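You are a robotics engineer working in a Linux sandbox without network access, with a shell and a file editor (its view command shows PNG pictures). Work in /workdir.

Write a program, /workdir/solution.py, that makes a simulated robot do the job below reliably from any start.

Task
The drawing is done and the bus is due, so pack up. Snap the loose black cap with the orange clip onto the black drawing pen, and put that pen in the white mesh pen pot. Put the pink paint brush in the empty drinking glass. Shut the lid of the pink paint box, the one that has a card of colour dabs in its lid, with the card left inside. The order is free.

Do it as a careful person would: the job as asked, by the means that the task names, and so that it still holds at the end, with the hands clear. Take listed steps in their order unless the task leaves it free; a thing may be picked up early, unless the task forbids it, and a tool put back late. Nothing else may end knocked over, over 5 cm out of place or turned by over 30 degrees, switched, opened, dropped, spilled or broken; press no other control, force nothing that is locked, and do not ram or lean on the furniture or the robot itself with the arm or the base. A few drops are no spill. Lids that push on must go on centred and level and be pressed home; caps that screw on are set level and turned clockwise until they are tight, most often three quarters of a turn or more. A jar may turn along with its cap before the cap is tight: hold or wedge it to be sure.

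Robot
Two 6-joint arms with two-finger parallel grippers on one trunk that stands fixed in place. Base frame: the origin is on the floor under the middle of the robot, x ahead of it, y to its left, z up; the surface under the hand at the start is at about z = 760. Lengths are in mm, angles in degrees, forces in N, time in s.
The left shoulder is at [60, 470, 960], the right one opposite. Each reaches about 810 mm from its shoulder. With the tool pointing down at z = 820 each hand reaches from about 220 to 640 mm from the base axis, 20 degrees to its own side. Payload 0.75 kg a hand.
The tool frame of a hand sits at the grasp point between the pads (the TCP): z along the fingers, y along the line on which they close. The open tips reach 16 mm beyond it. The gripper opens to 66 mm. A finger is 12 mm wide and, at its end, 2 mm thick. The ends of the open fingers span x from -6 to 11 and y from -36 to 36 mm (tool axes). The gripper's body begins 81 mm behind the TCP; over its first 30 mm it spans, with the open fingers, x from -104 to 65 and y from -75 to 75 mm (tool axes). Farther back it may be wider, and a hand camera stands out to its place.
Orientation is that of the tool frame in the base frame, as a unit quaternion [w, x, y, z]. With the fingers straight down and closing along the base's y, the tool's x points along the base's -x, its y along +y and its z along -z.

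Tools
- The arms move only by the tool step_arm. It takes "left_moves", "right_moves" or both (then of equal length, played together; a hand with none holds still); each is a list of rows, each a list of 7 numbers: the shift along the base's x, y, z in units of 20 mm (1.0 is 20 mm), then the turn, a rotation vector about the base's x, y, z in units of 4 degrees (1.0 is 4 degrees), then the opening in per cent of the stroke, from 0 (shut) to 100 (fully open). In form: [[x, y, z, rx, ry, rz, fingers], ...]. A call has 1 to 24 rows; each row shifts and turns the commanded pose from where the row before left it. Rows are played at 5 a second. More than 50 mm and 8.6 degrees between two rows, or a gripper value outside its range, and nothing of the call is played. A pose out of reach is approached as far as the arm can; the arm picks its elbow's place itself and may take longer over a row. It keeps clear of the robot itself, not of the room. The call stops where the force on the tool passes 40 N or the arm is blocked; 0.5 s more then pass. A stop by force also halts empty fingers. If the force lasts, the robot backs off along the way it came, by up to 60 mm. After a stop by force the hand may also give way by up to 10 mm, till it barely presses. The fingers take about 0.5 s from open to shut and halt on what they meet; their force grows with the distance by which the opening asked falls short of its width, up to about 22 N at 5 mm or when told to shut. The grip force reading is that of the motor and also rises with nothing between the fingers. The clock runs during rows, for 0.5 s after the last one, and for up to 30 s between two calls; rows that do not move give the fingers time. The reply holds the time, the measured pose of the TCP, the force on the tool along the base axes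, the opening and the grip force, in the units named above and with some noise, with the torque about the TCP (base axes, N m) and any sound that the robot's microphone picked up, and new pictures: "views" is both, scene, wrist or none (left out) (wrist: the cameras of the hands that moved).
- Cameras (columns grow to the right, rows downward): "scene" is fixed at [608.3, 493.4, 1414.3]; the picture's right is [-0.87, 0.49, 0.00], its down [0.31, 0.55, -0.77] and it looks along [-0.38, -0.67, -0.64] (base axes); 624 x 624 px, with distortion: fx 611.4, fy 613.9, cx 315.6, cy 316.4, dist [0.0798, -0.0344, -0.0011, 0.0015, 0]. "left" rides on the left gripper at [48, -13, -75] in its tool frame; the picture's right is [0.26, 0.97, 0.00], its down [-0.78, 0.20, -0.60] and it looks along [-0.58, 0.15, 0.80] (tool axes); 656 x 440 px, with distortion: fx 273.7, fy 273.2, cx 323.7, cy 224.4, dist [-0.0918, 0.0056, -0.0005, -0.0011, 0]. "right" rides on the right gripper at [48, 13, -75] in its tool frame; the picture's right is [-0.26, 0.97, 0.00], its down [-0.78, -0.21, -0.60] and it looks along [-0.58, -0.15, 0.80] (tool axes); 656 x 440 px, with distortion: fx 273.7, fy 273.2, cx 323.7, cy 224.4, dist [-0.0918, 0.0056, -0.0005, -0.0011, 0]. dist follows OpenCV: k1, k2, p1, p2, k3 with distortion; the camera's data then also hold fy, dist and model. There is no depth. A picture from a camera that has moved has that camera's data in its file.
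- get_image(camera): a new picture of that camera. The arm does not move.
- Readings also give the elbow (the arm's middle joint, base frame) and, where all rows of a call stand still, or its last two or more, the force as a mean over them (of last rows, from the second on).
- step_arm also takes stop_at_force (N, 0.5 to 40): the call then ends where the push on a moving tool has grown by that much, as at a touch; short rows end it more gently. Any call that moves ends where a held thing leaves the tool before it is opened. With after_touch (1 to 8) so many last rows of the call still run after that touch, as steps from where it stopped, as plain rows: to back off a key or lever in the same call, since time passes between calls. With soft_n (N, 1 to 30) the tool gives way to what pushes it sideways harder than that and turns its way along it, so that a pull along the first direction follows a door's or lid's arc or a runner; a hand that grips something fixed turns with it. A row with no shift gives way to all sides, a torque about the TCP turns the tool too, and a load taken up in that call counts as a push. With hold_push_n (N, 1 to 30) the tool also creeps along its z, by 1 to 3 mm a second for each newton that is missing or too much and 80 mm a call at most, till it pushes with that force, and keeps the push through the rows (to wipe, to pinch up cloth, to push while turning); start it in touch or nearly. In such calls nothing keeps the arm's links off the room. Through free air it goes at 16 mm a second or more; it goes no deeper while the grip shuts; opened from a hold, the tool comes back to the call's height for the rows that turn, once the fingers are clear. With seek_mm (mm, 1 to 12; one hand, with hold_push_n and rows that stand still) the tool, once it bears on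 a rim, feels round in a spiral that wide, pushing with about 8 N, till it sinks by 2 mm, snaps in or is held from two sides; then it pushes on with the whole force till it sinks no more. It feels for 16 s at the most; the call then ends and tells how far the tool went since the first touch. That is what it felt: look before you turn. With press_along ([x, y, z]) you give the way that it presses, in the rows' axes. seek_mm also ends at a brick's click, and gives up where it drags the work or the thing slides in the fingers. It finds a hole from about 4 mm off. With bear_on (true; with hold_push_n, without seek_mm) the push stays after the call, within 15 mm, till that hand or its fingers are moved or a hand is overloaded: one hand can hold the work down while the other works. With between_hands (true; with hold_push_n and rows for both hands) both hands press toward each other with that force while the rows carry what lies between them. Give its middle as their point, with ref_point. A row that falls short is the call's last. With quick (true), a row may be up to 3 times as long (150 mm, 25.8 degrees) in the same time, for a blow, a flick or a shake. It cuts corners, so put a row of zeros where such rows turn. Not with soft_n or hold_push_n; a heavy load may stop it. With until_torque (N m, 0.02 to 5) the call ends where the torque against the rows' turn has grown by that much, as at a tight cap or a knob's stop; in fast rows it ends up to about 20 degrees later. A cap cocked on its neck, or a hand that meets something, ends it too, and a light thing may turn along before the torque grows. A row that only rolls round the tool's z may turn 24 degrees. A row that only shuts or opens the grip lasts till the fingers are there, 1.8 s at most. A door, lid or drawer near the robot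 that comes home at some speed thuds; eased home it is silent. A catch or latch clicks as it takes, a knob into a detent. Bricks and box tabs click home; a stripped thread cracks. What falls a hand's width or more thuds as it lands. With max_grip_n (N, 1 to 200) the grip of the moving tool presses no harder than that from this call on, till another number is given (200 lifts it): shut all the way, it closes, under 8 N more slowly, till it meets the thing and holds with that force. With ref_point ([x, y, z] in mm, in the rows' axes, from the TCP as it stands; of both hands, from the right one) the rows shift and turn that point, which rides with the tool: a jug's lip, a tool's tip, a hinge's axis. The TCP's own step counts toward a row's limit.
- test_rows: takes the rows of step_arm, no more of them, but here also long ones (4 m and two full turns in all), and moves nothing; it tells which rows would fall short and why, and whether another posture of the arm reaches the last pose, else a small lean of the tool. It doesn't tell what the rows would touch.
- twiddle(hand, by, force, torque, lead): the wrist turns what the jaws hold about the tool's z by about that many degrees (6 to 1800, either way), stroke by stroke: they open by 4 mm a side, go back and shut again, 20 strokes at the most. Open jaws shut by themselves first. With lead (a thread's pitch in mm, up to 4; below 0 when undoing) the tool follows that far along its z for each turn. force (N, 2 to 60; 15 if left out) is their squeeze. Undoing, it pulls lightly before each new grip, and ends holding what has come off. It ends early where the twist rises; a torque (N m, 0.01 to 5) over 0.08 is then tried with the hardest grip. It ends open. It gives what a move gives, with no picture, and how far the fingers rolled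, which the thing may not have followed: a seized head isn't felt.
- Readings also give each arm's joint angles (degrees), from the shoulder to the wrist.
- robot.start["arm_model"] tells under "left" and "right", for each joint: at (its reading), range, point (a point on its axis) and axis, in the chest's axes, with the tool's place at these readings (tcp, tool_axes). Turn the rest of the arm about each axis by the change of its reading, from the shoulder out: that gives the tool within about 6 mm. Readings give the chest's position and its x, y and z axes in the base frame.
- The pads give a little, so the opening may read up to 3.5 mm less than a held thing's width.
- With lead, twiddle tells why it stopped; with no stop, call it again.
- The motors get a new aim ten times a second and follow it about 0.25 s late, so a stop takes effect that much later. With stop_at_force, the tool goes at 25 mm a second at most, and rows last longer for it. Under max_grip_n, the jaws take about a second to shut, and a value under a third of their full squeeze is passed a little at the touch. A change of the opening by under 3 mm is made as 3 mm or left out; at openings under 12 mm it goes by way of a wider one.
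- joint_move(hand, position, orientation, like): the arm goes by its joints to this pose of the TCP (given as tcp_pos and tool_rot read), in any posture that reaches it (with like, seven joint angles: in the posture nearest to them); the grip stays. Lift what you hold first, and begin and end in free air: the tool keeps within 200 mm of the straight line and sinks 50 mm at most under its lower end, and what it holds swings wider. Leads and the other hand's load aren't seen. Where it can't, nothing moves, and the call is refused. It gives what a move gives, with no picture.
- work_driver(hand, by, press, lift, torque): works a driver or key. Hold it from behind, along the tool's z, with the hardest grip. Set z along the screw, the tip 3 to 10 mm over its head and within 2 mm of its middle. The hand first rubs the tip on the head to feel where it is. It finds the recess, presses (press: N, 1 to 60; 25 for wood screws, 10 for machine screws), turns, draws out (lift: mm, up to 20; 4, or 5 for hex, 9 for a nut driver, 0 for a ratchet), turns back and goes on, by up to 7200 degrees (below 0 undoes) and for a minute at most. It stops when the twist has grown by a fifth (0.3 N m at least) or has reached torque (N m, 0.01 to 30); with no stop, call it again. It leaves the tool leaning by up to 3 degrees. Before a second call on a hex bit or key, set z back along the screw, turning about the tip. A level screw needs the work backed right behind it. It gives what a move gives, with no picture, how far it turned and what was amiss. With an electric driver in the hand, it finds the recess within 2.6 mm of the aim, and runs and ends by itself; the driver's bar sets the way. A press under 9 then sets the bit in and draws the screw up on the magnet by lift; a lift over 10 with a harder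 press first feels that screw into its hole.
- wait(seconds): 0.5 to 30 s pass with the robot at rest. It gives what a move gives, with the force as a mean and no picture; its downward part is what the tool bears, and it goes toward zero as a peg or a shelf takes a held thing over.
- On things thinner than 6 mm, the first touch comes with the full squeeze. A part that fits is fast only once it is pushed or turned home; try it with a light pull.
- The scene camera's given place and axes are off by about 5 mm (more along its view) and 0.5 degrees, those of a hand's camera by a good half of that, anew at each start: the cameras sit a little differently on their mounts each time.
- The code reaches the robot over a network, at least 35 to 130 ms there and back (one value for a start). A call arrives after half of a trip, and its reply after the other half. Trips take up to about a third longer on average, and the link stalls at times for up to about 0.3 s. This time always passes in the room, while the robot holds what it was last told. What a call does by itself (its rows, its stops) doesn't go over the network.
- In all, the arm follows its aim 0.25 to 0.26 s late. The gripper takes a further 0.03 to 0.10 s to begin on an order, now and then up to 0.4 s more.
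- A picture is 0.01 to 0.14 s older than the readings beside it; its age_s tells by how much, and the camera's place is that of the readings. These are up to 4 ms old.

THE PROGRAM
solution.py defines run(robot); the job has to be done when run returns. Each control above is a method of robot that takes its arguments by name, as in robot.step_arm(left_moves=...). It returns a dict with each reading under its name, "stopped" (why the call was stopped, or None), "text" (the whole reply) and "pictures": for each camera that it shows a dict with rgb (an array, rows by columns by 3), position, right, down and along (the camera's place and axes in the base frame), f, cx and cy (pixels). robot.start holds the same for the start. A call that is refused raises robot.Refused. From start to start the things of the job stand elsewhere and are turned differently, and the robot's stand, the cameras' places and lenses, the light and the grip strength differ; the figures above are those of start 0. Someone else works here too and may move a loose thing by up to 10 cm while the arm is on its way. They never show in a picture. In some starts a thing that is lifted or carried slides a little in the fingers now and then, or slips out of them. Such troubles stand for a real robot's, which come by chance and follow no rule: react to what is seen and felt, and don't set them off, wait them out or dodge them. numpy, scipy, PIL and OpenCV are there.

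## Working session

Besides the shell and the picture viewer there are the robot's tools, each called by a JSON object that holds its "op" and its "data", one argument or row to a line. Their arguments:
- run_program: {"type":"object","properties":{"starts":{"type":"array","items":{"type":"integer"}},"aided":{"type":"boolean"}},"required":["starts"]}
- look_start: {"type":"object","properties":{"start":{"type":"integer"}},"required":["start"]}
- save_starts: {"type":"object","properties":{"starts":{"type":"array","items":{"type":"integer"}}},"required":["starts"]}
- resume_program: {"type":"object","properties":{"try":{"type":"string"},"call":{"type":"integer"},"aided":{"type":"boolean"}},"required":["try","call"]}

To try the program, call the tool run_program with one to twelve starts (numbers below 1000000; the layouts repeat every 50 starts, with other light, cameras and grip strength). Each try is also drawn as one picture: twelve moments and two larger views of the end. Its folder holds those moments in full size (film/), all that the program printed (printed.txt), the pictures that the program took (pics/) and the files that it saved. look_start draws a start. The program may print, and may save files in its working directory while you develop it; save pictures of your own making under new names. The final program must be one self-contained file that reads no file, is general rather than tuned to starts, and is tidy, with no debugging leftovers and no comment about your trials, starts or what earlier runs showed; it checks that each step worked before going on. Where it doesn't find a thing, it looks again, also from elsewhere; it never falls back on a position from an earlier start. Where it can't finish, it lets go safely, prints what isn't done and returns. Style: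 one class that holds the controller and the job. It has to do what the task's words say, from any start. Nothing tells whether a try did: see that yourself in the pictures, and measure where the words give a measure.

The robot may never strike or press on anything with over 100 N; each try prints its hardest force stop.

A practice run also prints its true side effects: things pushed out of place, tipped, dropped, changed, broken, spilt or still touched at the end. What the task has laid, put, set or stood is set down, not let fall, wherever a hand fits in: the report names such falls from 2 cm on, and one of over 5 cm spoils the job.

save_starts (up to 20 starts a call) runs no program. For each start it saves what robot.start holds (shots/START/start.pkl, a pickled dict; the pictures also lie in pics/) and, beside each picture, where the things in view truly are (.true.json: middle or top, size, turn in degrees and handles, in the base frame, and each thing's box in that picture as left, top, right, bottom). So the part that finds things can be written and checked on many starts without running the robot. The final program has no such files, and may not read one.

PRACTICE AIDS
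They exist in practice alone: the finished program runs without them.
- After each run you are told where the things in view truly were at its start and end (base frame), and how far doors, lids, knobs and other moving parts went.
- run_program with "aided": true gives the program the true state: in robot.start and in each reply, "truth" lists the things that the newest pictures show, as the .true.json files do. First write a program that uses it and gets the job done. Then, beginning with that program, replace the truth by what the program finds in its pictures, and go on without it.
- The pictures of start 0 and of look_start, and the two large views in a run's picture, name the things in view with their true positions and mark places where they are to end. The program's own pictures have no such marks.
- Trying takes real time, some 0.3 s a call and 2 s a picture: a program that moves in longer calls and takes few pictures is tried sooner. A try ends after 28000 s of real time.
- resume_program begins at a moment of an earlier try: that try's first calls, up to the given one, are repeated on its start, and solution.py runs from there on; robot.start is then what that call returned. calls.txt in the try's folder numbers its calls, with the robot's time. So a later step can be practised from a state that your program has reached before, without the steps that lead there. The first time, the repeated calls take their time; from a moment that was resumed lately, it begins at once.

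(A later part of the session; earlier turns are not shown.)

```bash
cd /workdir && cat dev/parts/00_head.py dev/parts/10_arm.py
```

```text
"""Packs up after drawing: caps the pen and puts it in the pen pot, stands the
paint brush in the glass and shuts the paint box.

Lengths are in mm and angles in degrees, in the robot's base frame.
"""
import itertools
from types import SimpleNamespace as Record

import cv2
import numpy as np
from scipy.optimize import least_squares
from scipy.spatial.transform import Rotation

HANDS = ("left", "right")
X, Y, Z = np.eye(3)
TABLE = 760.0
PLATFORM = np.array([175.0, 700.0, 835.0])  # half sizes of the robot's own stand
CLUTTER_HEIGHT = 250.0  # kept clear above the table on either side of the work

# The gripper: full opening, how far the tips reach past the TCP, and spheres
# (x, y, z, radius in tool axes) round one finger (y from its pad) and the body.
STROKE = 66.0
TIP = 16.0
FINGER = np.array([[0, 0, 9, 7], [0, 2, -2, 9], [0, 4, -16, 13], [0, 9, -34, 19],
                   [0, 15, -56, 27]], float)
BODY = np.array([[0, -48, -100, 34], [0, 0, -104, 36], [0, 48, -100, 34],
                 [48, 0, -88, 26], [-72, 0, -112, 38], [-40, 0, -135, 28],
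                 [0, 0, -150, 40], [0, 0, -200, 44]], float)

# The paint box, in its own frame: origin on the table under the middle of the
# body, x towards the hinge.
BOX_HALF = np.array([60.0, 80.0])
BOX_HEIGHT = 22.0
LID_LENGTH = 121.0
LID_THICK = 12.0
PANS = np.array([[-24.7 + 20.6 * row, -61.8 + 18.55 * column, 19.0]
                 for row in range(4) for column in range(7)])
PAN_COLOURS = np.array([list(bytes.fromhex(colour)) for colour in """
    2a201d 312c2c 36241d 69692d 3d2a20 5d7c1f 974721
    2a3226 333790 4db678 2b8788 2d2737 2d6aac 2a616f
    42234a de321f ae351e 76201a 9d223c f43c2b e4282e
    f09b42 ee7046 d8941e f1832d eccf37 f2b32d ebc488""".split()], float)
DAB_ROWS = (33.5, 53.5, 74.0, 94.5)
DAB_COLUMNS = -61.0 + 17.1 * np.arange(7)


class Trouble(Exception):
    """A step did not work out."""


def unit(vector):
    return vector / np.linalg.norm(vector)


def turn(axis, angle):
    """The rotation by an angle about a unit axis."""
    x, y, z = axis
    cross = np.array([[0, -z, y], [z, 0, -x], [-y, x, 0]])
    angle = np.radians(angle)
    return np.eye(3) + np.sin(angle) * cross + (1 - np.cos(angle)) * cross @ cross


def rotation(vector):
    return Rotation.from_rotvec(vector, degrees=True).as_matrix()


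def rotation_vector(matrix):
    return Rotation.from_matrix(matrix).as_rotvec(degrees=True)


def heading(angle):
    """The level unit vector that points so many degrees left of ahead."""
    return turn(Z, angle)[:, 0]


def bearing(vector):
    return np.degrees(np.arctan2(vector[1], vector[0]))


def angle_between(a, b):
    return np.degrees(np.arccos(np.clip(unit(a) @ unit(b), -1, 1)))


def frame(z, x):
    """Axes with this z and an x as near as can be to the one given."""
    z = unit(z)
    x = unit(x - z * (x @ z))
    return np.column_stack([x, np.cross(z, x), z])


def blur(image, sigma):
    return cv2.GaussianBlur(np.asarray(image, np.float32), (0, 0), sigma)


class PackUp:
    """The controller and the job."""

    def __init__(self, robot):
        self.robot = robot
        self.state = robot.start
        self.random = np.random.default_rng(0)
        self.arm = {hand: self.describe_arm(hand) for hand in HANDS}
        for hand in HANDS:
            self.arm[hand].aim = self.motor_joints(hand)
        self.box = None
        self.things = {}
        self.lane = None

    # ------------------------------------------------------------ kinematics

    def describe_arm(self, hand):
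        """An arm's dimensions and the state that its controller keeps."""
        model = self.state["arm_model"][hand]
        point = np.array(model["point"])
        upper = point[3] - point[1]
        picture = self.state["pictures"][hand]
        tcp, axes = self.read_pose(hand)
        return Record(
            side=np.sign(model["axis"][0][2]),
            shoulder=point[1] + self.state["chest position"],
            upper=np.linalg.norm(upper),
            crank=angle_between(upper, Z) - model["at"][1],
            fore=np.linalg.norm(point[5] - point[3]),
            tool=np.linalg.norm(model["tcp"] - point[5]),
            limits=np.delete(np.array(model["range"]), 2, axis=0),
            lens=axes.T @ (picture["position"] - tcp),
            lens_axes=axes.T @ frame(picture["along"], picture["right"]),
            offset=np.zeros(6),     # true minus read joint angles
            mount=np.zeros(6),      # the camera's shift and turn on its mount
            aim=None,               # the commanded joint angles
            way=np.ones(6, int),    # the way each joint was last driven
            trim=np.zeros((2, 6)),  # learnt lead of the command, for each way
            opening=STROKE,
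            load=None)

    def chain(self, hand, q):
        """Each joint's place and axis, then the TCP's place and axes."""
        arm = self.arm[hand]
        base = turn(Z, arm.side * q[0])
        elbow = arm.shoulder + arm.upper * base @ turn(Y, q[1] + arm.crank)[:, 2]
        fore = base @ turn(Y, q[1] + q[2]) @ turn(Z, arm.side * q[3])
        wrist = elbow + arm.fore * fore[:, 2]
        tool = fore @ turn(Y, q[4]) @ turn(Z, arm.side * q[5])
        places = np.array([arm.shoulder, arm.shoulder, elbow, wrist, wrist, wrist])
        axes = np.array([arm.side * Z, base[:, 1], base[:, 1], arm.side * fore[:, 2],
                         fore[:, 1], arm.side * tool[:, 2]])
        return places, axes, wrist + arm.tool * tool[:, 2], tool

    def forward(self, hand, q):
        return self.chain(hand, q)[2:]

    def jacobian(self, hand, q):
        places, axes, tcp, _ = self.chain(hand, q)
        return np.vstack([np.radians(np.cross(axes, tcp - places)).T, axes.T])

    def inverse(self, hand, tcp, axes):
        """Joint angles for a pose, whether or not they are within the limits."""
        arm = self.arm[hand]
        wrist = tcp - arm.tool * axes[:, 2] - arm.shoulder
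        span = np.linalg.norm(wrist)
        inner = [np.degrees(np.arccos(np.clip((a * a + span * span - b * b) / (2 * a * span), -1, 1)))
                 for a, b in ((arm.upper, arm.fore), (arm.fore, arm.upper))]
        slope = angle_between(wrist, Z)
        shoulder = slope - inner[0] - arm.crank
        rest = (turn(Z, bearing(wrist)) @ turn(Y, slope + inner[1])).T @ axes
        return np.array([arm.side * bearing(wrist), shoulder, slope + inner[1] - shoulder,
                         arm.side * bearing(rest[:, 2]), angle_between(rest[:, 2], Z),
                         arm.side * bearing([-rest[2, 0], rest[2, 1]])])

    def joint_margin(self, hand, q):
        """Degrees left to the nearest limit, stretched elbow or straight wrist."""
        arm = self.arm[hand]
        low, high = arm.limits.T + [[4], [-4]]
        low[2] = arm.crank + 19
        low[4] = 14
        return min((q - low).min(), (high - q).min())

    def read_pose(self, hand):
        w, x, y, z = self.state[hand + "_tool_rot"]
        return np.array(self.state[hand + "_tcp_pos"]), Rotation.from_quat([x, y, z, w]).as_matrix()

    def motor_joints(self, hand):
        """The joint readings, refined by the finer reading of the tool's pose."""
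        q = np.delete(self.state[hand + "_joint angles"], 2)
        tcp, axes = self.forward(hand, q)
        read_tcp, read_axes = self.read_pose(hand)
        weight = np.array([0.6, 0.6, 0.6, 1, 1, 1])
        miss = np.r_[read_tcp - tcp, rotation_vector(read_axes @ axes.T)]
        system = np.vstack([weight[:, None] * self.jacobian(hand, q), np.eye(6)])
        return q + np.linalg.lstsq(system, np.r_[weight * miss, np.zeros(6)], rcond=None)[0]

    def joints(self, hand):
        return self.motor_joints(hand) + self.arm[hand].offset

    def pose(self, hand):
        return self.forward(hand, self.joints(hand))

    # ------------------------------------------------------------- clearance

    def hand_spheres(self, opening):
        """Spheres round the gripper, in tool axes; the fingers' come first."""
        finger = FINGER + [0, opening / 2, 0, 0]
        return np.vstack([finger, finger * [1, -1, 1, 1], BODY])

    def spheres(self, hand, q, opening=None, loaded=True):
        """Spheres round the gripper, the forearm and what the hand holds."""
        arm = self.arm[hand]
        places, _, tcp, axes = self.chain(hand, q)
        local = self.hand_spheres(arm.opening if opening is None else opening)
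        if loaded and arm.load:
            along = np.linspace(0, arm.load.length, 12)[:, None]
            local = np.vstack([local, np.c_[arm.load.end + along * arm.load.axis, np.full(12, 6)]])
        forearm = places[2] + np.linspace(0, 0.8, 5)[:, None] * (places[3] - places[2])
        return np.vstack([np.c_[tcp + local[:, :3] @ axes.T, local[:, 3]],
                          np.c_[forearm, np.full(5, 40)]])

    def room_gap(self, spheres, ignore=()):
        """Each sphere's distance from the nearest thing that stands on the table."""
        points = spheres[:, :3]
        gaps = [np.full(len(points), 500.0)]

        def block(local, half):
            outside = np.abs(local) - half
            return np.linalg.norm(np.maximum(outside, 0), axis=1) + np.minimum(outside.max(1), 0)

        for name, thing in self.things.items():
            if name not in ignore and thing.height > 15:
                local = np.c_[np.linalg.norm(points[:, :2] - thing.place[:2], axis=1),
                              points[:, 2] - TABLE]
                gaps.append(block(local, [thing.radius, thing.height]))
        gaps.append(block(points, PLATFORM))
        if self.lane:
            for wall, side in ((self.lane.left, 1), (self.lane.right, -1)):
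                middle = [self.lane.front + 1000, wall + 1000 * side, TABLE]
                gaps.append(block(points - middle, [1000, 1000, CLUTTER_HEIGHT]))
        if self.box and "box" not in ignore:
            local = (points - self.box.place) @ turn(Z, self.box.yaw)
            gaps.append(block(local, [*BOX_HALF, BOX_HEIGHT]))
            hinge, axes = self.lid_frame(self.box, self.box.lid)
            half = np.array([LID_LENGTH / 2, BOX_HALF[1], LID_THICK / 2])
            gaps.append(block((points - hinge) @ axes - half * [-1, 0, 1], half))
        return np.min(gaps, axis=0) - spheres[:, 3]

    def clearance(self, hand, q, opening=None, ignore=(), loaded=True):
        """The least distance from an arm to the things, the table and the other arm.

        The fingers and their load may come down to the table; the rest stays
        above whatever low clutter lies on it.
        """
        own = self.spheres(hand, q, opening, loaded)
        gap = self.room_gap(own, ignore).min()
        bulky = own[own[:, 3] > 20]
        gap = min(gap, (bulky[:, 2] - bulky[:, 3]).min() - TABLE - 12)
        if "arm" not in ignore:
            other = self.other(hand)
            gap = min(gap, self.sphere_gap(own, self.spheres(other, self.arm[other].aim)))
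        return gap

    @staticmethod
    def sphere_gap(a, b):
        apart = np.linalg.norm(a[:, None, :3] - b[None, :, :3], axis=2)
        return (apart - a[:, None, 3] - b[None, :, 3]).min()

    @staticmethod
    def other(hand):
        return HANDS[1 - HANDS.index(hand)]

    @staticmethod
    def lid_frame(box, angle):
        """The hinge's middle and the lid's axes: it runs along -x, z is its outside."""
        axes = turn(Z, box.yaw)
        return box.place + axes @ [BOX_HALF[0], 0, BOX_HEIGHT], axes @ turn(Y, angle)
```

```bash
cd /workdir && cat dev/parts/20_move.py dev/parts/30_cam.py
```

```text
    # ---------------------------------------------------------------- motion

    def dead_band(self, hand, q):
        """How far each joint's command can turn back before the joint follows."""
        arm = self.arm[hand]
        reach = np.linalg.norm((self.chain(hand, q)[0][3] - arm.shoulder)[:2])
        return np.array([0.25, 0.0042 * reach, 0.8, 0.15, 0.25, 0.1])

    def lead(self, hand, q, way):
        """How far the command must be ahead of joints that slide this way (1 or 0)."""
        band = self.dead_band(hand, q)
        ahead = band / 2
        ahead[1] = 0.5
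        return ahead - band * (1 - way) + self.arm[hand].trim[way, range(6)]

    def command(self, aims, openings=None, **options):
        """Sends rows that take the commanded joint angles through these lists."""
        openings = openings or {}
        count = max(len(path) for path in aims.values())
        rows = {}
        for hand, path in aims.items():
            arm = self.arm[hand]
            arm.opening = openings.get(hand, arm.opening)
            path = [arm.aim, *path] + [path[-1]] * (count - len(path))
            poses = [self.forward(hand, q) for q in path]
            rows[hand] = [[*((tcp - tcp0) / 20), *(rotation_vector(axes @ axes0.T) / 4),
                           100 * arm.opening / STROKE]
                          for (tcp0, axes0), (tcp, axes) in zip(poses, poses[1:])]
            arm.aim = path[-1]
        for first in range(0, count, 24):
            moves = {hand + "_moves": np.array(rows[hand][first:first + 24]).tolist() for hand in rows}
            self.state = self.robot.step_arm(**moves, **options)
            if self.state["stopped"] or "out of reach" in self.state["text"]:
                for hand in aims:
                    self.arm[hand].aim = self.motor_joints(hand)
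                return False
        return True

    def follow(self, paths, free=True, **options):
        """Drives arms along lists of true joint angles, making up for joint friction.

        A joint that only goes on a little keeps the lead that it has. In free
        air, the lead of the joints that did slide is learnt.
        """
        aims, before = {}, {}
        for hand, path in paths.items():
            arm = self.arm[hand]
            last = before[hand] = self.joints(hand)
            aim = arm.aim
            kept = aim - (last - arm.offset) - self.lead(hand, last, arm.way)
            aims[hand] = []
            for q in path:
                way = np.where(abs(q - last) > 0.02, q > last, arm.way).astype(int)
                kept *= (way == arm.way) & (abs(q - before[hand]) < 0.6)
                arm.way = way
                goal = q - arm.offset + self.lead(hand, q, way) + kept
                aims[hand] += list(np.linspace(aim, goal, self.row_count(hand, aim, goal, 45, 8) + 1)[1:])
                last, aim = q, goal
        done = self.command(aims, **options)
        for hand in paths:
            if done and free:
                arm = self.arm[hand]
                q = self.joints(hand)
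                slid = (q - before[hand]) * (2 * arm.way - 1) > 0.15
                change = slid * (arm.aim - (q - arm.offset) - self.lead(hand, q, arm.way))
                arm.trim[arm.way, range(6)] += 0.8 * change
                arm.trim[1 - arm.way, range(6)] += change * [0.5, 0, 0, 0.8, 0.8, 0.8]
                arm.trim = np.clip(arm.trim, -2, 2)
        return done

    def row_count(self, hand, start, end, shift, twist):
        """How many rows of at most this shift and twist lie between two postures."""
        (tcp0, axes0), (tcp, axes) = self.forward(hand, start), self.forward(hand, end)
        return int(np.ceil(max(np.linalg.norm(tcp - tcp0) / shift,
                               np.linalg.norm(rotation_vector(axes @ axes0.T)) / twist, 1e-6)))

    def sweep(self, hand, start, end):
        """An eased path in joint space. A stretched elbow goes slowly, since its
        friction would else read as a blow on the tool."""
        marks = np.linspace(start, end, 9)
        pace = []
        for a, b in zip(marks, marks[1:]):
            elbow_step = np.interp(min(a[2], b[2]), [30, 70], [1.2, 7])
            pace.append(max(self.row_count(hand, a, b, 3, 0.65) / 10, abs(b[2] - a[2]) / elbow_step))
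        count = int(sum(pace)) + 3
        speed = np.minimum(np.minimum(np.arange(count), np.arange(count)[::-1]) + 1, 3)
        parts = np.interp(np.cumsum(speed) / speed.sum(), np.cumsum([0, *pace]) / sum(pace), np.linspace(0, 1, 9))
        return list(start + parts[:, None] * (end - start))

    def line(self, hand, start, end, step=10.0):
        """Joint angles along the straight line between two poses; None if out of reach."""
        shift, twist = end[0] - start[0], rotation_vector(end[1] @ start[1].T)
        count = int(max(np.linalg.norm(shift) / step, np.linalg.norm(twist) / 4)) + 1
        path = np.array([self.inverse(hand, start[0] + part * shift, rotation(part * twist) @ start[1])
                         for part in np.linspace(0, 1, count + 1)])
        if abs(np.diff(path, axis=0)).max() > 25 or min(self.joint_margin(hand, q) for q in path[1:]) < -3:
            return None
        return list(path[1:])

    def settle(self, hand, goal, tolerance=0.6):
        """Nudges an arm until its tool is where these joint angles would put it.

        The big joints move in jerks, so they are left alone once they are
        near, and the wrist takes up the rest across the fingers.
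        """
        tcp, axes = self.forward(hand, goal)
        weight = np.zeros((6, 6))
        weight[:3, :3] = np.diag([1, 1, 0.4]) @ axes.T
        weight[3:, 3:] = 0.5 * np.eye(3)
        tries = np.zeros(6)
        for _ in range(9):
            q = self.joints(hand)
            now, now_axes = self.forward(hand, q)
            miss = weight @ np.r_[tcp - now, rotation_vector(axes @ now_axes.T)]
            if np.linalg.norm(miss) < tolerance:
                return
            jacobian = weight @ self.jacobian(hand, q)
            onward = (goal > q) == self.arm[hand].way
            step = np.where(abs(goal - q) > np.where(onward, 0.1, 0.2), 0.8 * (goal - q), 0)
            step[3:] = np.linalg.lstsq(jacobian[:, 3:], miss - jacobian[:, :3] @ step[:3], rcond=None)[0]
            step[3:] *= abs(step[3:]) > 0.06
            if not self.follow({hand: [q + step * (1 + 0.6 * tries)]}):
                return
            stuck = abs(self.joints(hand) - q) < 0.3 * abs(step)
            tries = stuck * np.minimum(tries + 1, 2)

    def glide(self, hand, tcp, axes=None, step=10.0, tolerance=None, **options):
        """Moves the tool in a straight line."""
        start = self.pose(hand)
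        path = self.line(hand, start, (tcp, start[1] if axes is None else axes), step)
        if path is None:
            raise Trouble("a straight move is out of reach")
        done = self.follow({hand: path}, **options)
        if done and tolerance:
            self.settle(hand, path[-1], tolerance)
        return done

    def travel(self, hand, goal, tolerance=None, ignore=()):
        """Takes an arm to these joint angles by a way that is clear."""
        start = self.joints(hand)

        def gap(q):
            spheres = self.spheres(hand, q)
            return min(self.clearance(hand, q, ignore=ignore), (spheres[:, 2] - spheres[:, 3]).min() - TABLE - 20)

        def raised(q, lift):
            tcp, axes = self.forward(hand, q)
            back = unit((self.arm[hand].shoulder - tcp) * [1, 1, 0])
            return self.inverse(hand, tcp + lift * (Z + 0.4 * back), axes)

        needed = min(25, gap(start) - 3, gap(goal) - 3)
        routes = [[]] + [[raised(start, up), raised(goal, down)]
                         for up, down in ((30, 80), (80, 30), (90, 90), (160, 160), (240, 240))]
        routes += [[raised((start + goal) / 2, 150) + self.random.normal(0, 15, 6)] for _ in range(60)]
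        for route in routes:
            marks = [start, *route, goal]
            if all(self.joint_margin(hand, q) > 0 for q in route):
                path = [q for a, b in zip(marks, marks[1:]) for q in self.sweep(hand, a, b)]
                if all(gap(q) >= needed for q in path):
                    break
        else:
            raise Trouble("no clear way for the %s arm" % hand)
        if not self.follow({hand: path}):
            raise Trouble("the %s arm was stopped on its way" % hand)
        if tolerance:
            self.settle(hand, goal, tolerance)

    def relax(self, hand):
        """Brings the command to where the joints neither pull nor push."""
        arm = self.arm[hand]
        q = self.joints(hand)
        middle = sum(self.lead(hand, q, np.full(6, way)) for way in (0, 1)) / 2
        goal = q - arm.offset + middle
        self.command({hand: list(np.linspace(arm.aim, goal, self.row_count(hand, arm.aim, goal, 20, 6) + 1)[1:])})

    def grip(self, hand, opening, rows=1, **options):
        """Sets the fingers; gives the width that they come to."""
        self.command({hand: [self.arm[hand].aim] * rows}, {hand: opening}, **options)
        return self.state[hand + "_grip_width"]

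    def park(self, hand):
        arm = self.arm[hand]
        place = arm.shoulder + [190, 150 * arm.side, 150]
        self.travel(hand, self.inverse(hand, place, frame(-Z, -heading(35 * arm.side))))

    # --------------------------------------------------------------- cameras

    def look(self, camera):
        """A new picture, with what is needed to place its camera."""
        if camera in HANDS:
            self.state = self.robot.wait(seconds=0.5)
        picture = self.robot.get_image(camera=camera)["pictures"][camera]
        view = Record(camera=camera, rgb=picture["rgb"].astype(np.float32), picture=picture,
                      focal=np.array([picture["f"], picture["fy"]]),
                      middle=np.array([picture["cx"], picture["cy"]]),
                      dist=np.array(picture["dist"], float))
        if camera in HANDS:
            view.q = self.motor_joints(camera)
            view.opening = self.state[camera + "_grip_width"]
        self.place_camera(view)
        return view

    def hand_camera(self, hand, q, mount=None):
        """Place and axes of a hand's camera at these true joint angles."""
        arm = self.arm[hand]
        mount = arm.mount if mount is None else mount
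        tcp, axes = self.forward(hand, q)
        return (tcp + axes @ (arm.lens + arm.lens_axes @ mount[:3]),
                axes @ arm.lens_axes @ rotation(mount[3:]))

    def place_camera(self, view):
        if view.camera in HANDS:
            view.place, view.axes = self.hand_camera(view.camera, view.q + self.arm[view.camera].offset)
        else:
            view.place = np.array(view.picture["position"])
            view.axes = frame(view.picture["along"], view.picture["right"])

    @staticmethod
    def project(view, points, camera=None):
        """Pixels of points; those behind or far beside the camera go off the picture."""
        place, axes = camera or (view.place, view.axes)
        local = (points - place) @ axes
        depth = local[..., 2]
        x, y = (local[..., i] / np.maximum(depth, 1e-3) for i in (0, 1))
        square = x * x + y * y
        k1, k2, p1, p2, k3 = view.dist
        radial = 1 + square * (k1 + square * (k2 + square * k3))
        bent = np.stack([x * radial + 2 * p1 * x * y + p2 * (square + 2 * x * x),
                         y * radial + p1 * (square + 2 * y * y) + 2 * p2 * x * y], axis=-1)
        return np.where(((depth > 1) & (square < 4.5))[..., None], bent * view.focal + view.middle, -1e4)

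    @staticmethod
    def rays(view, pixels):
        matrix = np.array([[view.focal[0], 0, view.middle[0]], [0, view.focal[1], view.middle[1]], [0, 0, 1]])
        flat = cv2.undistortPointsIter(np.asarray(pixels, float).reshape(-1, 1, 2), matrix, view.dist,
                                       None, None, (cv2.TERM_CRITERIA_COUNT, 20, 0))[:, 0]
        rays = np.c_[flat, np.ones(len(flat))] @ view.axes.T
        return rays / np.linalg.norm(rays, axis=1, keepdims=True)

    def unproject(self, view, pixels, height):
        """The points at this height that the pixels show."""
        rays = self.rays(view, pixels)
        return view.place + rays * (height - view.place[2]) / rays[:, 2:]

    def finger_mask(self, view, hand, opening):
        """1 where a hand's camera sees past its own fingers."""
        mask = np.ones(view.rgb.shape[:2], np.float32)
        camera = self.arm[hand].lens, self.arm[hand].lens_axes
        camera = camera[0] + camera[1] @ self.arm[hand].mount[:3], camera[1]
        for side in (-1, 1):
            outline = [[x, side * (opening / 2 + y), z]
                       for z, half, outer in ((TIP + 3, 9, 5), (-25, 20, 22), (-45, 26, 40), (-65, 26, 42))
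                       for x in (-half, half) for y in (-2, outer)]
            edges = np.array([np.linspace(a, b, 8) for a, b in itertools.combinations(np.array(outline), 2)])
            pixels = self.project(view, edges.reshape(-1, 3), camera)
            cv2.fillConvexPoly(mask, cv2.convexHull(pixels[pixels[:, 0] > -5e3].astype(np.int32)), 0)
        return mask

    def sample(self, view, image, points):
        """An image's values where these points lie; zero off the picture."""
        pixels = self.project(view, points).astype(np.float32)
        flat = pixels.reshape(-1, pixels.shape[-2], 2)
        values = cv2.remap(image, flat, None, cv2.INTER_LINEAR)
        return values.reshape(pixels.shape[:-1] + image.shape[2:])

    @staticmethod
    def level_grid(low, high, height, step):
        """Points of a level rectangle: rows run along x, columns along y."""
        x, y = np.meshgrid(np.arange(low[0], high[0], step), np.arange(low[1], high[1], step), indexing="ij")
        return np.stack([x, y, np.full_like(x, height)], axis=-1)
```

```bash
cd /workdir && cat dev/parts/40_box.py dev/exp.py dev/mont.py
```

```text
    # ------------------------------------------- the paint box and calibration

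    def pan_template(self, yaw, step):
        """The tray of pans from above, as level_grid would show it, and its mask."""
        reach = 84.0
        local = self.level_grid([-reach] * 2, [reach + step / 2] * 2, 0.0, step / 2)[..., :2]
        local = local @ turn(Z, yaw)[:2, :2] + PANS.mean(0)[:2]
        offset = np.abs(local[:, :, None] - PANS[:, :2]) - [8.5, 7.5]
        nearest = offset.max(-1).argmin(-1)
        outside = offset.max(-1).min(-1)
        image = np.where((outside < 0)[..., None], PAN_COLOURS[nearest], 225)
        return blur(image, 1.2)[::2, ::2], (outside < 6)[::2, ::2].astype(np.float32)

    def pan_candidates(self, view, low, high, yaws):
        """Poses at which a view shows a tray of paint pans, the best first."""
        step = 3.0
        grid = self.level_grid(low, high, TABLE + PANS[0, 2], step / 2)
        image = blur(self.sample(view, view.rgb, grid), 1.2)[::2, ::2]
        grid = grid[::2, ::2]
        image -= blur(image.mean(2), 5)[..., None]
        found = []
        for yaw in yaws:
            template, mask = self.pan_template(yaw, step)
            template -= (blur(template.mean(2) * mask, 5) / (blur(mask, 5) + 1e-6))[..., None]
            template = (template - template[mask > 0].mean(0)) * mask[..., None]
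            energy = cv2.matchTemplate((image ** 2).sum(2), mask, cv2.TM_CCORR) + 300 * mask.sum()
            score = cv2.matchTemplate(image, template, cv2.TM_CCORR) / np.sqrt(energy * (template ** 2).sum())
            for _ in range(2):
                row, column = np.unravel_index(score.argmax(), score.shape)
                middle = grid[row + len(mask) // 2, column + len(mask) // 2]
                found.append(Record(score=score[row, column], yaw=yaw, lid=0.0,
                                    place=middle - turn(Z, yaw) @ PANS.mean(0)))
                score[max(row - 25, 0):row + 25, max(column - 25, 0):column + 25] = -1
        best = []
        for box in sorted(found, key=lambda box: -box.score):
            if box.score > 0.3 and all(np.linalg.norm(box.place - kept.place) > 100 for kept in best):
                best.append(box)
        return best

    def pan_pixels(self, view, box):
        """Which pans a view shows and where, from a rough pose of the box in it."""
        darkest = blur(view.rgb.min(2), 0.6)
        tray = cv2.morphologyEx(darkest, cv2.MORPH_CLOSE, np.ones((41, 41), np.uint8))
        _, _, stats, centres = cv2.connectedComponentsWithStats(
            (darkest < 0.6 * tray).astype(np.uint8), connectivity=4)
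        pans = box.place + PANS @ turn(Z, box.yaw).T
        camera = view.place, view.axes
        for tolerance in (0.45, 0.3, 0.15, 0.08):
            pixels = self.project(view, pans, camera)
            spans = np.stack([self.project(view, pans + turn(Z, box.yaw) @ side, camera) - pixels
                              for side in (17 * X, 15 * Y)], axis=-1)
            area = np.abs(np.linalg.det(spans)) + 1e-6
            apart = np.linalg.norm(pixels[:, None] - centres, axis=2)
            apart[np.abs(np.log(stats[:, 4] / area[:, None])) > 0.4] = np.inf
            good = apart.min(1) < tolerance * np.sqrt(area)
            if good.sum() < 12:
                return None
            seen = centres[apart.argmin(1)[good]]

            def moved(change):
                twist = rotation(change[3:])
                return box.place + twist @ (view.place - box.place) + change[:3], twist @ view.axes

            change = least_squares(lambda change: (self.project(view, pans[good], moved(change)) - seen).ravel(),
                                   np.zeros(6), loss="soft_l1").x
            camera = moved(change)
        return Record(view=view, pans=PANS[good], pixels=seen)

    def sight_pans(self, view):
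        """The pans as a view shows them, near where the box was last seen."""
        box = self.box
        yaws = box.yaw + np.arange(-9, 10, 3)
        for rough in self.pan_candidates(view, box.place - 150, box.place + 150, yaws)[:1]:
            return self.pan_pixels(view, rough)
        return None

    def calibration_postures(self, hand, count):
        """Postures, as unlike each other as can be, in which a hand's camera sees the pans."""
        arm = self.arm[hand]
        box_axes = turn(Z, self.box.yaw)
        target = self.box.place + box_axes @ PANS.mean(0)
        outward = bearing(target - arm.shoulder)
        postures = []
        for _ in range(4000):
            yaw, pitch, roll, spin = self.random.uniform([-45, -10, -35, -110], [45, 60, 35, 110])
            axes = (turn(Z, outward + yaw) @ turn(X, roll) @ turn(Y, 180 - pitch) @ turn(Z, spin))
            sight = axes @ unit(np.array([-0.33, -0.12 * arm.side, 0.94]))
            tcp = target - sight * self.random.uniform(170, 300) - axes @ arm.lens
            q = self.inverse(hand, tcp, axes)
            if (sight[2] < -0.6 and (sight @ box_axes)[0] > -0.15 and tcp[2] > TABLE + 120
                    and abs(q[3]) < 130 and self.joint_margin(hand, q) > 8 and self.clearance(hand, q) > 45):
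                postures.append(q)
                if len(postures) == 120:
                    break
        if len(postures) < count:
            raise Trouble("the %s hand can't get a view of the paint pans" % hand)
        postures = np.array(postures)
        scaled = postures * [2, 1.5, 1, 1, 1.5, 0.6]
        chosen = [0]
        while len(chosen) < count:
            chosen.append(np.linalg.norm(scaled[:, None] - scaled[chosen], axis=2).min(1).argmax())
        return sorted(postures[chosen], key=lambda q: q[5])

    def fit_calibration(self, sightings):
        """Fits joint offsets, camera mounts and the box's pose; gives each sighting's miss."""
        spread = np.r_[np.tile([1.5] * 6 + [3, 3, 7] + [0.4] * 3, 2), 100, 100, 20]

        def misses(values):
            place, axes = np.r_[self.box.place[:2] + values[24:26], TABLE], turn(Z, self.box.yaw + values[26])
            result = []
            for sighting in sightings:
                view = sighting.view
                own = values[12 * HANDS.index(view.camera):][:12]
                camera = self.hand_camera(view.camera, view.q + own[:6], own[6:])
                result.append(self.project(view, place + sighting.pans @ axes.T, camera) - sighting.pixels)
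            return result

        def residuals(values):
            # A shift of the whole grid in a picture is mostly play in the joints.
            parts = [np.r_[(miss - miss.mean(0)).ravel() / 0.25, miss.mean(0) / 0.4] for miss in misses(values)]
            return np.r_[np.concatenate(parts), values / spread]

        values = least_squares(residuals, np.zeros(27), x_scale=spread).x
        errors = [np.sqrt((miss ** 2).sum(1).mean()) for miss in misses(values)]
        return values, np.array(errors)

    def calibrate(self):
        """Finds where the hands and their cameras truly are, with the pans as the target."""
        sightings = []
        for hand in HANDS:
            self.park(self.other(hand))
            for q in self.calibration_postures(hand, 9):
                self.travel(hand, q)
                sightings.append(self.sight_pans(self.look(hand)))
        self.park(HANDS[-1])
        sightings = [sighting for sighting in sightings if sighting]
        while True:
            if min(sum(s.view.camera == hand for s in sightings) for hand in HANDS) < 5:
                raise Trouble("too few good views of the paint pans")
            values, errors = self.fit_calibration(sightings)
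            if errors.max() < 2.5:
                break
            sightings.pop(errors.argmax())
        for hand, own in zip(HANDS, values[:24].reshape(2, 12)):
            self.arm[hand].offset, self.arm[hand].mount = own[:6], own[6:]
        self.box.place = np.r_[self.box.place[:2] + values[24:26], TABLE]
        self.box.yaw += values[26]
        return sightings, errors

import sys, pickle, time, traceback; sys.path.insert(0,'/workdir/dev')
from core import *
np.set_printoptions(precision=2,suppress=True,linewidth=160)
LOG=None
def log(*a):
    global LOG
    if LOG is None: LOG=open('out.txt','w')
    print(*a,file=LOG,flush=True)
class Spy:
    """wraps the robot: counts calls, logs sounds and stops"""
    def __init__(s,robot): s.r=robot; s.start=robot.start; s.Refused=robot.Refused; s.n=0; s.truth={}; s.note(robot.start)
    def note(s,d):
        for t in d.get('truth') or []: s.truth[t['name']]=t
    def __getattr__(s,name):
        f=getattr(s.r,name)
        def g(**k):
            d=f(**k); s.n+=1; s.note(d); s.last=d
            ex=[l for l in d['text'].split('\n') if not l.startswith(('t:','left_','right_','chest','right joints','left joints','stops so','truth','hardest press'))]
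            if ex and name!='get_image': log('  [call',s.n,'t',d.get('t'),']',' | '.join(ex)[:300])
            return d
        return g
def T(job,key):
    return [t for n,t in job.robot.truth.items() if key in n][0]
def truth_world(job):
    lid=T(job,'box lid'); job.box=Record(place=np.array(lid['pivot'])-[60,80,22],yaw=0.,lid=lid['now'])
    for n,k,r,h in (('pot','pen pot',41,98),('glass','drinking glass',38,105)):
        job.things[n]=Record(place=np.r_[T(job,k)['centre'][:2],TABLE],radius=r,height=h)
    job.lane=Record(front=job.box.place[0]-60,left=job.box.place[1]+210,right=job.box.place[1]-640)
    job.things['cap']=Record(place=job.box.place+[-10,-101,0],radius=7,height=37)
def dump(obj,name):
    def strip(o):
        if isinstance(o,Record):
            d=dict(vars(o))
            if 'rgb' in d: d['rgb']=d['rgb'].astype(np.uint8); d['picture']={k:v for k,v in d['picture'].items() if k!='rgb'}
            return Record(**{k:strip(v) for k,v in d.items()})
        if isinstance(o,(list,tuple)): return [strip(x) for x in o]
        if isinstance(o,dict): return {k:strip(v) for k,v in o.items()}
        return o
    pickle.dump(strip(obj),open(name,'wb'))
import sys, numpy as np, cv2
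def mont(imgs, cols, scale=1.0, labels=None):
    ims=[]
    for i,im in enumerate(imgs):
        if isinstance(im,str): im=cv2.imread(im)
        im=cv2.resize(im,None,fx=scale,fy=scale,interpolation=cv2.INTER_AREA if scale<1 else cv2.INTER_CUBIC)
        if im.ndim==2: im=cv2.cvtColor(im,cv2.COLOR_GRAY2BGR)
        if labels: cv2.putText(im,str(labels[i]),(4,18),cv2.FONT_HERSHEY_SIMPLEX,0.6,(0,255,0),2)
        ims.append(im)
    h=max(i.shape[0] for i in ims); w=max(i.shape[1] for i in ims)
    rows=(len(ims)+cols-1)//cols
    out=np.zeros((rows*h,cols*w,3),np.uint8)
    for k,im in enumerate(ims):
        r,c=divmod(k,cols); out[r*h:r*h+im.shape[0],c*w:c*w+im.shape[1]]=im
    return out
if __name__=='__main__':
    out=sys.argv[1]; cols=int(sys.argv[2]); sc=float(sys.argv[3]); fs=sys.argv[4:]
    cv2.imwrite(out,mont(fs,cols,sc,[f.split('/')[-1][:-4] for f in fs]))
```

View /workdir/start0/pics/000_scene.png

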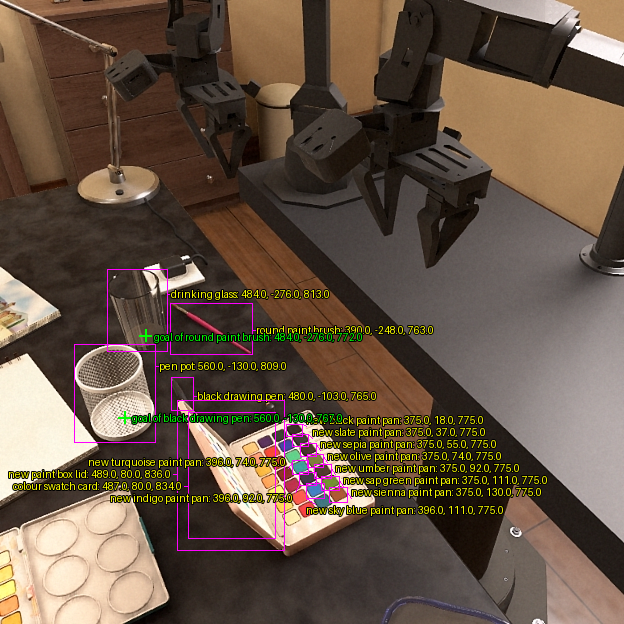

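View /workdir/start0/pics/000_right.png

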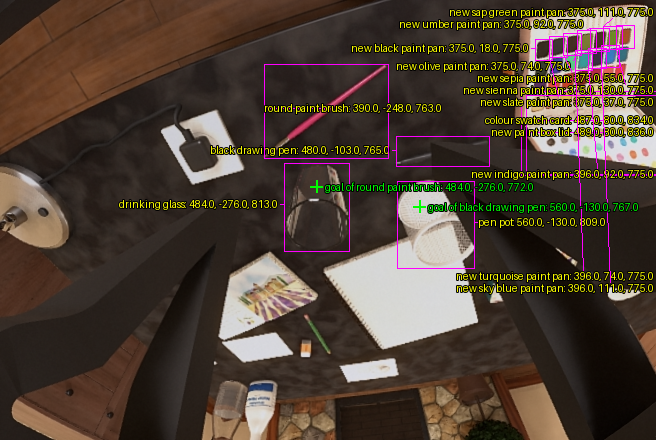

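```bash
cd /workdir && ls shots/0 shots/0/pics && python3 - <<'E'
import json
d=json.load(open('shots/0/pics/000_scene.true.json'))
for t in (d if isinstance(d,list) else d.get('things',d)): print(t)
E
```

```text
shots/0:
pics
start.pkl

shots/0/pics:
000_left.json
000_left.png
000_left.true.json
000_right.json
000_right.png
000_right.true.json
000_scene.json
000_scene.png
000_scene.true.json
{'name': 'black drawing pen', 'centre': [480.0, -103.0, 765.0], 'size': [10.0, 10.0, 127.0], 'yaw': 0.0, 'tilt': 90, 'foot_top_z': [760.0, 770.0], 'box': [171, 377, 193, 410]}
{'name': 'pen pot', 'centre': [560.0, -130.0, 809.0], 'size': [80.0, 80.0, 98.0], 'yaw': -90.0, 'tilt': 0, 'foot_top_z': [760.0, 858.0], 'box': [74, 344, 155, 442]}
{'name': 'round paint brush', 'centre': [390.0, -248.0, 763.0], 'size': [190.0, 8.0, 7.0], 'yaw': -69.0, 'tilt': 1, 'foot_top_z': [758.0, 768.0], 'box': [170, 303, 252, 354]}
{'name': 'drinking glass', 'centre': [484.0, -276.0, 813.0], 'size': [74.0, 72.0, 105.0], 'yaw': 173.0, 'tilt': 0, 'foot_top_z': [760.0, 865.0], 'box': [107, 269, 167, 351]}
{'name': 'new paint box lid', 'centre': [489.0, 80.0, 836.0], 'handles': [[508.0, 80.0, 892.0]], 'moves': 'turns', 'axis': [0.0, 1.0, 0.0], 'pivot': [460.0, 160.0, 782.0], 'now': 112.7, 'shut_open': [0.0, 185.0], 'box': [177, 400, 284, 550]}
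{'name': 'new umber paint pan', 'centre': [375.0, 92.0, 775.0], 'size': [15.0, 17.0, 8.0], 'yaw': -90.0, 'tilt': 0, 'foot_top_z': [771.0, 779.0], 'box': [314, 464, 331, 478]}
{'name': 'new olive paint pan', 'centre': [375.0, 74.0, 775.0], 'size': [15.0, 17.0, 8.0], 'yaw': -90.0, 'tilt': 0, 'foot_top_z': [771.0, 779.0], 'box': [307, 454, 323, 467]}
{'name': 'new sap green paint pan', 'centre': [375.0, 111.0, 775.0], 'size': [15.0, 17.0, 8.0], 'yaw': -90.0, 'tilt': 0, 'foot_top_z': [771.0, 779.0], 'box': [321, 476, 339, 490]}
{'name': 'new sepia paint pan', 'centre': [375.0, 55.0, 775.0], 'size': [15.0, 17.0, 8.0], 'yaw': -90.0, 'tilt': 0, 'foot_top_z': [771.0, 779.0], 'box': [300, 443, 316, 456]}
{'name': 'new sienna paint pan', 'centre': [375.0, 130.0, 775.0], 'size': [15.0, 17.0, 8.0], 'yaw': -90.0, 'tilt': 0, 'foot_top_z': [771.0, 779.0], 'box': [329, 487, 347, 502]}
{'name': 'colour swatch card', 'centre': [487.0, 80.0, 834.0], 'size': [156.0, 112.0, 1.0], 'yaw': -90.0, 'tilt': 67, 'foot_top_z': [782.0, 886.0], 'box': [188, 412, 275, 538]}
{'name': 'new slate paint pan', 'centre': [375.0, 37.0, 775.0], 'size': [15.0, 17.0, 8.0], 'yaw': -90.0, 'tilt': 0, 'foot_top_z': [771.0, 779.0], 'box': [292, 434, 308, 446]}
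{'name': 'new indigo paint pan', 'centre': [396.0, 92.0, 775.0], 'size': [15.0, 17.0, 8.0], 'yaw': -90.0, 'tilt': 0, 'foot_top_z': [771.0, 779.0], 'box': [299, 472, 316, 485]}
{'name': 'new turquoise paint pan', 'centre': [396.0, 74.0, 775.0], 'size': [15.0, 17.0, 8.0], 'yaw': -90.0, 'tilt': 0, 'foot_top_z': [771.0, 779.0], 'box': [292, 460, 308, 474]}
{'name': 'new black paint pan', 'centre': [375.0, 18.0, 775.0], 'size': [15.0, 17.0, 8.0], 'yaw': -90.0, 'tilt': 0, 'foot_top_z': [771.0, 779.0], 'box': [286, 424, 302, 436]}
{'name': 'new sky blue paint pan', 'centre': [396.0, 111.0, 775.0], 'size': [15.0, 17.0, 8.0], 'yaw': -90.0, 'tilt': 0, 'foot_top_z': [771.0, 779.0], 'box': [306, 483, 324, 498]}
```

```bash
cd /workdir && python3 - <<'E'
import json,glob,numpy as np
L=np.array([60,470]);R=np.array([60,-470])
names=set()
for s in range(30):
    T={}
    for f in glob.glob(f'shots/{s}/pics/*.true.json'):
        d=json.load(open(f))
        for t in d: T[t['name']]=t
    names|=set(T)
    out=f'{s:2d} '
    lid=T.get('new paint box lid'); off=np.array(lid['pivot'][:2])-[460,160]
    out+=f'off{off.astype(int)} '
    for k in ('pen pot','drinking glass','round paint brush'):
        t=T.get(k)
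        if t is None: out+=k[:5]+' none '; continue
        c=np.array(t['centre'][:2])
        out+=f"| {k.split()[-1]} {(c-off).astype(int)} L{np.linalg.norm(c-L):.0f} R{np.linalg.norm(c-R):.0f} "
        if 'brush' in k: out+=f"yaw {t['yaw']:.0f}"
    print(out)
print([n for n in names if 'pan' not in n])
E
```

```text
Traceback (most recent call last):
  File "<stdin>", line 8, in <module>
TypeError: string indices must be integers, not 'str'
```

```bash
cd /workdir && ls runs view | head -80; ls runs/007_start0 runs/007_start0/pics | head -60; tail -5 runs/007_start0/calls.txt; grep -il "cap" shots/*/pics/*.true.json | head
```

```text
runs:
003_start0
004_start0
004_start4
005_start0
006_start0
006_start16
007_start0
007_start1

view:
m0.png
m1.png
runs/007_start0:
cal.pkl
calls.txt
film
film.png
out.txt
pics
printed.txt
solution.py

runs/007_start0/pics:
000_left.json
000_left.png
000_right.json
000_right.png
000_scene.json
000_scene.png
008_left.json
008_left.png
013_left.json
013_left.png
017_left.json
017_left.png
021_left.json
021_left.png
024_left.json
024_left.png
028_left.json
028_left.png
032_left.json
032_left.png
035_left.json
035_left.png
039_left.json
039_left.png
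046_right.json
046_right.png
050_right.json
050_right.png
055_right.json
055_right.png
060_right.json
060_right.png
064_right.json
064_right.png
067_right.json
067_right.png
072_right.json
072_right.png
075_right.json
075_right.png
079_right.json
079_right.png
158_scene.json
158_scene.png
127 203.5 s step_arm
128 204.3 s step_arm
129 205.0 s step_arm
130 208.6 s wait
131 208.6 s get_image
shots/11/pics/000_left.true.json
shots/11/pics/000_right.true.json
shots/11/pics/000_scene.true.json
shots/16/pics/000_left.true.json
shots/16/pics/000_right.true.json
shots/16/pics/000_scene.true.json
shots/17/pics/000_left.true.json
shots/17/pics/000_right.true.json
shots/17/pics/000_scene.true.json
shots/18/pics/000_left.true.json
```

```bash
cd /workdir && cat > dev/truth.py <<'E'
import json,glob,numpy as np
def truth(s):
    T={}
    for f in glob.glob(f'/workdir/shots/{s}/pics/*.true.json'):
        d=json.load(open(f))
        if isinstance(d,dict): d=d['things']
        for t in d: T[t['name']]=t
    return T
E
python3 - <<'E'
import sys; sys.path.insert(0,'/workdir/dev')
from truth import *
L=np.array([60,470]);R=np.array([60,-470])
names=set()
for s in range(30):
    T=truth(s)
    names|=set(T)
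    out=f'{s:2d} '
    lid=T.get('new paint box lid'); off=np.array(lid['pivot'][:2])-[460,160]
    out+=f'off{off.astype(int)} '
    for k in ('pen pot','drinking glass','round paint brush'):
        t=T.get(k)
        if t is None: out+=k[:5]+' none '; continue
        c=np.array(t['centre'][:2])
        out+=f"| {k.split()[-1]} {(c-off).astype(int)} L{np.linalg.norm(c-L):.0f} R{np.linalg.norm(c-R):.0f} "
        if 'brush' in k: out+=f"yaw {t['yaw']:.0f}"
    print(out)
print([n for n in names if 'pan' not in n])
print([t for n,t in truth(11).items() if 'cap' in n])
E
grep -o '.\{60\}cap.\{60\}' shots/11/pics/000_left.true.json | head -3
```

```text
 0 off[0 0] | pot [ 560 -130] L781 R605 | glass [ 484 -276] L858 R466 | brush [ 390 -248] L790 R398 yaw -69
 1 off[50  0] | pot [ 560 -130] L814 R647 | glass [ 503 -400] L1000 R498 | brush [ 399 -195] L770 R476 yaw 128
 2 off[  0 150] | pot [ 547 -136] L667 R687 | glass [ 526 -250] L736 R595 | brush [ 396 -209] L627 R531 yaw 53
 3 off[0 0] | pot [ 560 -130] L781 R605 | glass [ 449 -241] L810 R451 | brush [ 339 -243] L766 R360 yaw 72
 4 off[ 0 50] | pot [ 560 -130] L743 R634 | glass [ 507 -248] L804 R523 | brush [ 324 -199] L673 R416 yaw 103
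 5 off[50 50] | pot [ 560 -130] L778 R674 | glass [ 507 -277] L856 R553 | brush [ 350 -212] L718 R459 yaw -31
 6 off[ 0 50] | pot [ 560 -130] L743 R634 | glass [ 530 -300] L860 R519 | brush [ 444 -274] L793 R456 yaw 72
 7 off[ 0 50] | pot [ 545 -116] L723 R631 | glass [ 506 -341] L882 R481 | brush [ 403 -221] L727 R455 yaw -12
 8 off[0 0] | pot [ 560 -130] L781 R605 | glass [ 484 -346] L920 R442 | brush [ 368 -185] L724 R420 yaw -104
 9 off[ 0 50] | pot [ 540 -239] L815 R556 | glass [ 478 -362] L887 R447 | brush [ 371 -146] L646 R486 yaw 94
10 off[  0 150] | pot [ 560 -130] L673 R700 | glass [ 508 -266] L738 R571 | brush [ 351 -233] L625 R484 yaw 44
11 off[50  0] | pot [ 560 -130] L814 R647 | glass [ 532 -226] L870 R576 | brush [ 315 -155] L695 R438 yaw 101
12 off[ 0 50] | pot [ 560 -130] L743 R634 | glass [ 464 -255] L787 R483 | brush [ 374 -230] L722 R427 yaw -82
13 off[50 50] | pot [ 542 -202] L818 R620 | glass [ 517 -329] L904 R542 | brush [ 380 -146] L676 R526 yaw 48
14 off[ 0 50] | pot [ 560 -130] L743 R634 | glass [ 388 -291] L783 R400 | brush [ 378 -151] L654 R487 yaw 144
15 off[ 0 50] | pot [ 560 -130] L743 R634 | glass [ 496 -322] L861 R479 | brush [ 436 -151] L684 R527 yaw -99
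16 off[ 50 200] | pot [ 543 -148] L677 R746 | glass [ 485 -404] L825 R544 | brush [ 371 -273] L652 R537 yaw -31
17 off[  0 150] | pot [ 544 -155] L678 R671 | glass [ 472 -412] L840 R462 | brush [ 356 -279] L668 R452 yaw -157
18 off[  0 150] | pot [ 547 -158] L682 R671 | glass [ 495 -332] L784 R522 | brush [ 387 -165] L585 R560 yaw -74
19 off[ 0 50] | pot [ 560 -130] L743 R634 | glass [ 515 -401] L939 R470 | brush [ 375 -259] L749 R409 yaw 25
20 off[  0 150] | pot [ 560 -130] L673 R700 | glass [ 520 -388] L844 R515 | brush [ 372 -148] L562 R566 yaw 42
21 off[0 0] | pot [ 545 -153] L790 R579 | glass [ 503 -317] L903 R469 | brush [ 343 -173] L703 R410 yaw -64
22 off[ 0 50] | pot [ 543 -148] L746 R610 | glass [ 424 -316] L821 R417 | brush [ 446 -224] L751 R486 yaw 1
23 off[ 0 50] | pot [544 -93] L705 R645 | glass [ 451 -251] L777 R475 | brush [ 333 -277] L749 R365 yaw 92
24 off[0 0] | pot [ 545 -174] L806 R568 | glass [ 483 -294] L873 R458 | brush [ 356 -163] L699 R426 yaw -24
25 off[  0 150] | pot [ 560 -130] L673 R700 | glass [ 489 -423] L858 R472 | brush [ 396 -155] L582 R574 yaw -67
26 off[  0 150] | pot [ 560 -130] L673 R700 | glass [ 484 -366] L806 R494 | brush [ 416 -218] L645 R537 yaw -172
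27 off[ 0 50] | pot [ 560 -130] L743 R634 | glass [ 496 -291] L834 R492 | brush [ 363 -132] L630 R492 yaw 168
28 off[ 50 200] | pot [ 546 -262] L755 R674 | glass [ 485 -429] L845 R533 | brush [ 340 -302] L660 R494 yaw 92
29 off[  0 150] | pot [ 560 -130] L673 R700 | glass [ 465 -299] L740 R517 | brush [ 302 -225] L596 R463 yaw 92
['black drawing pen', 'black pen cap', 'drinking glass', 'round paint brush', 'pen pot', 'colour swatch card', 'desk lamp plug', 'new paint box lid']
[{'name': 'black pen cap', 'centre': [440.0, -21.0, 778.0], 'size': [13.0, 12.0, 37.0], 'yaw': -90.0, 'tilt': 0, 'foot_top_z': [760.0, 797.0], 'box': [231, 155, 235, 167]}]
, 185.0], "box": [218, 204, 327, 286]}, {"name": "black pen cap", "centre": [440.0, -21.0, 778.0], "size": [13.0, 12.0, 37.
```

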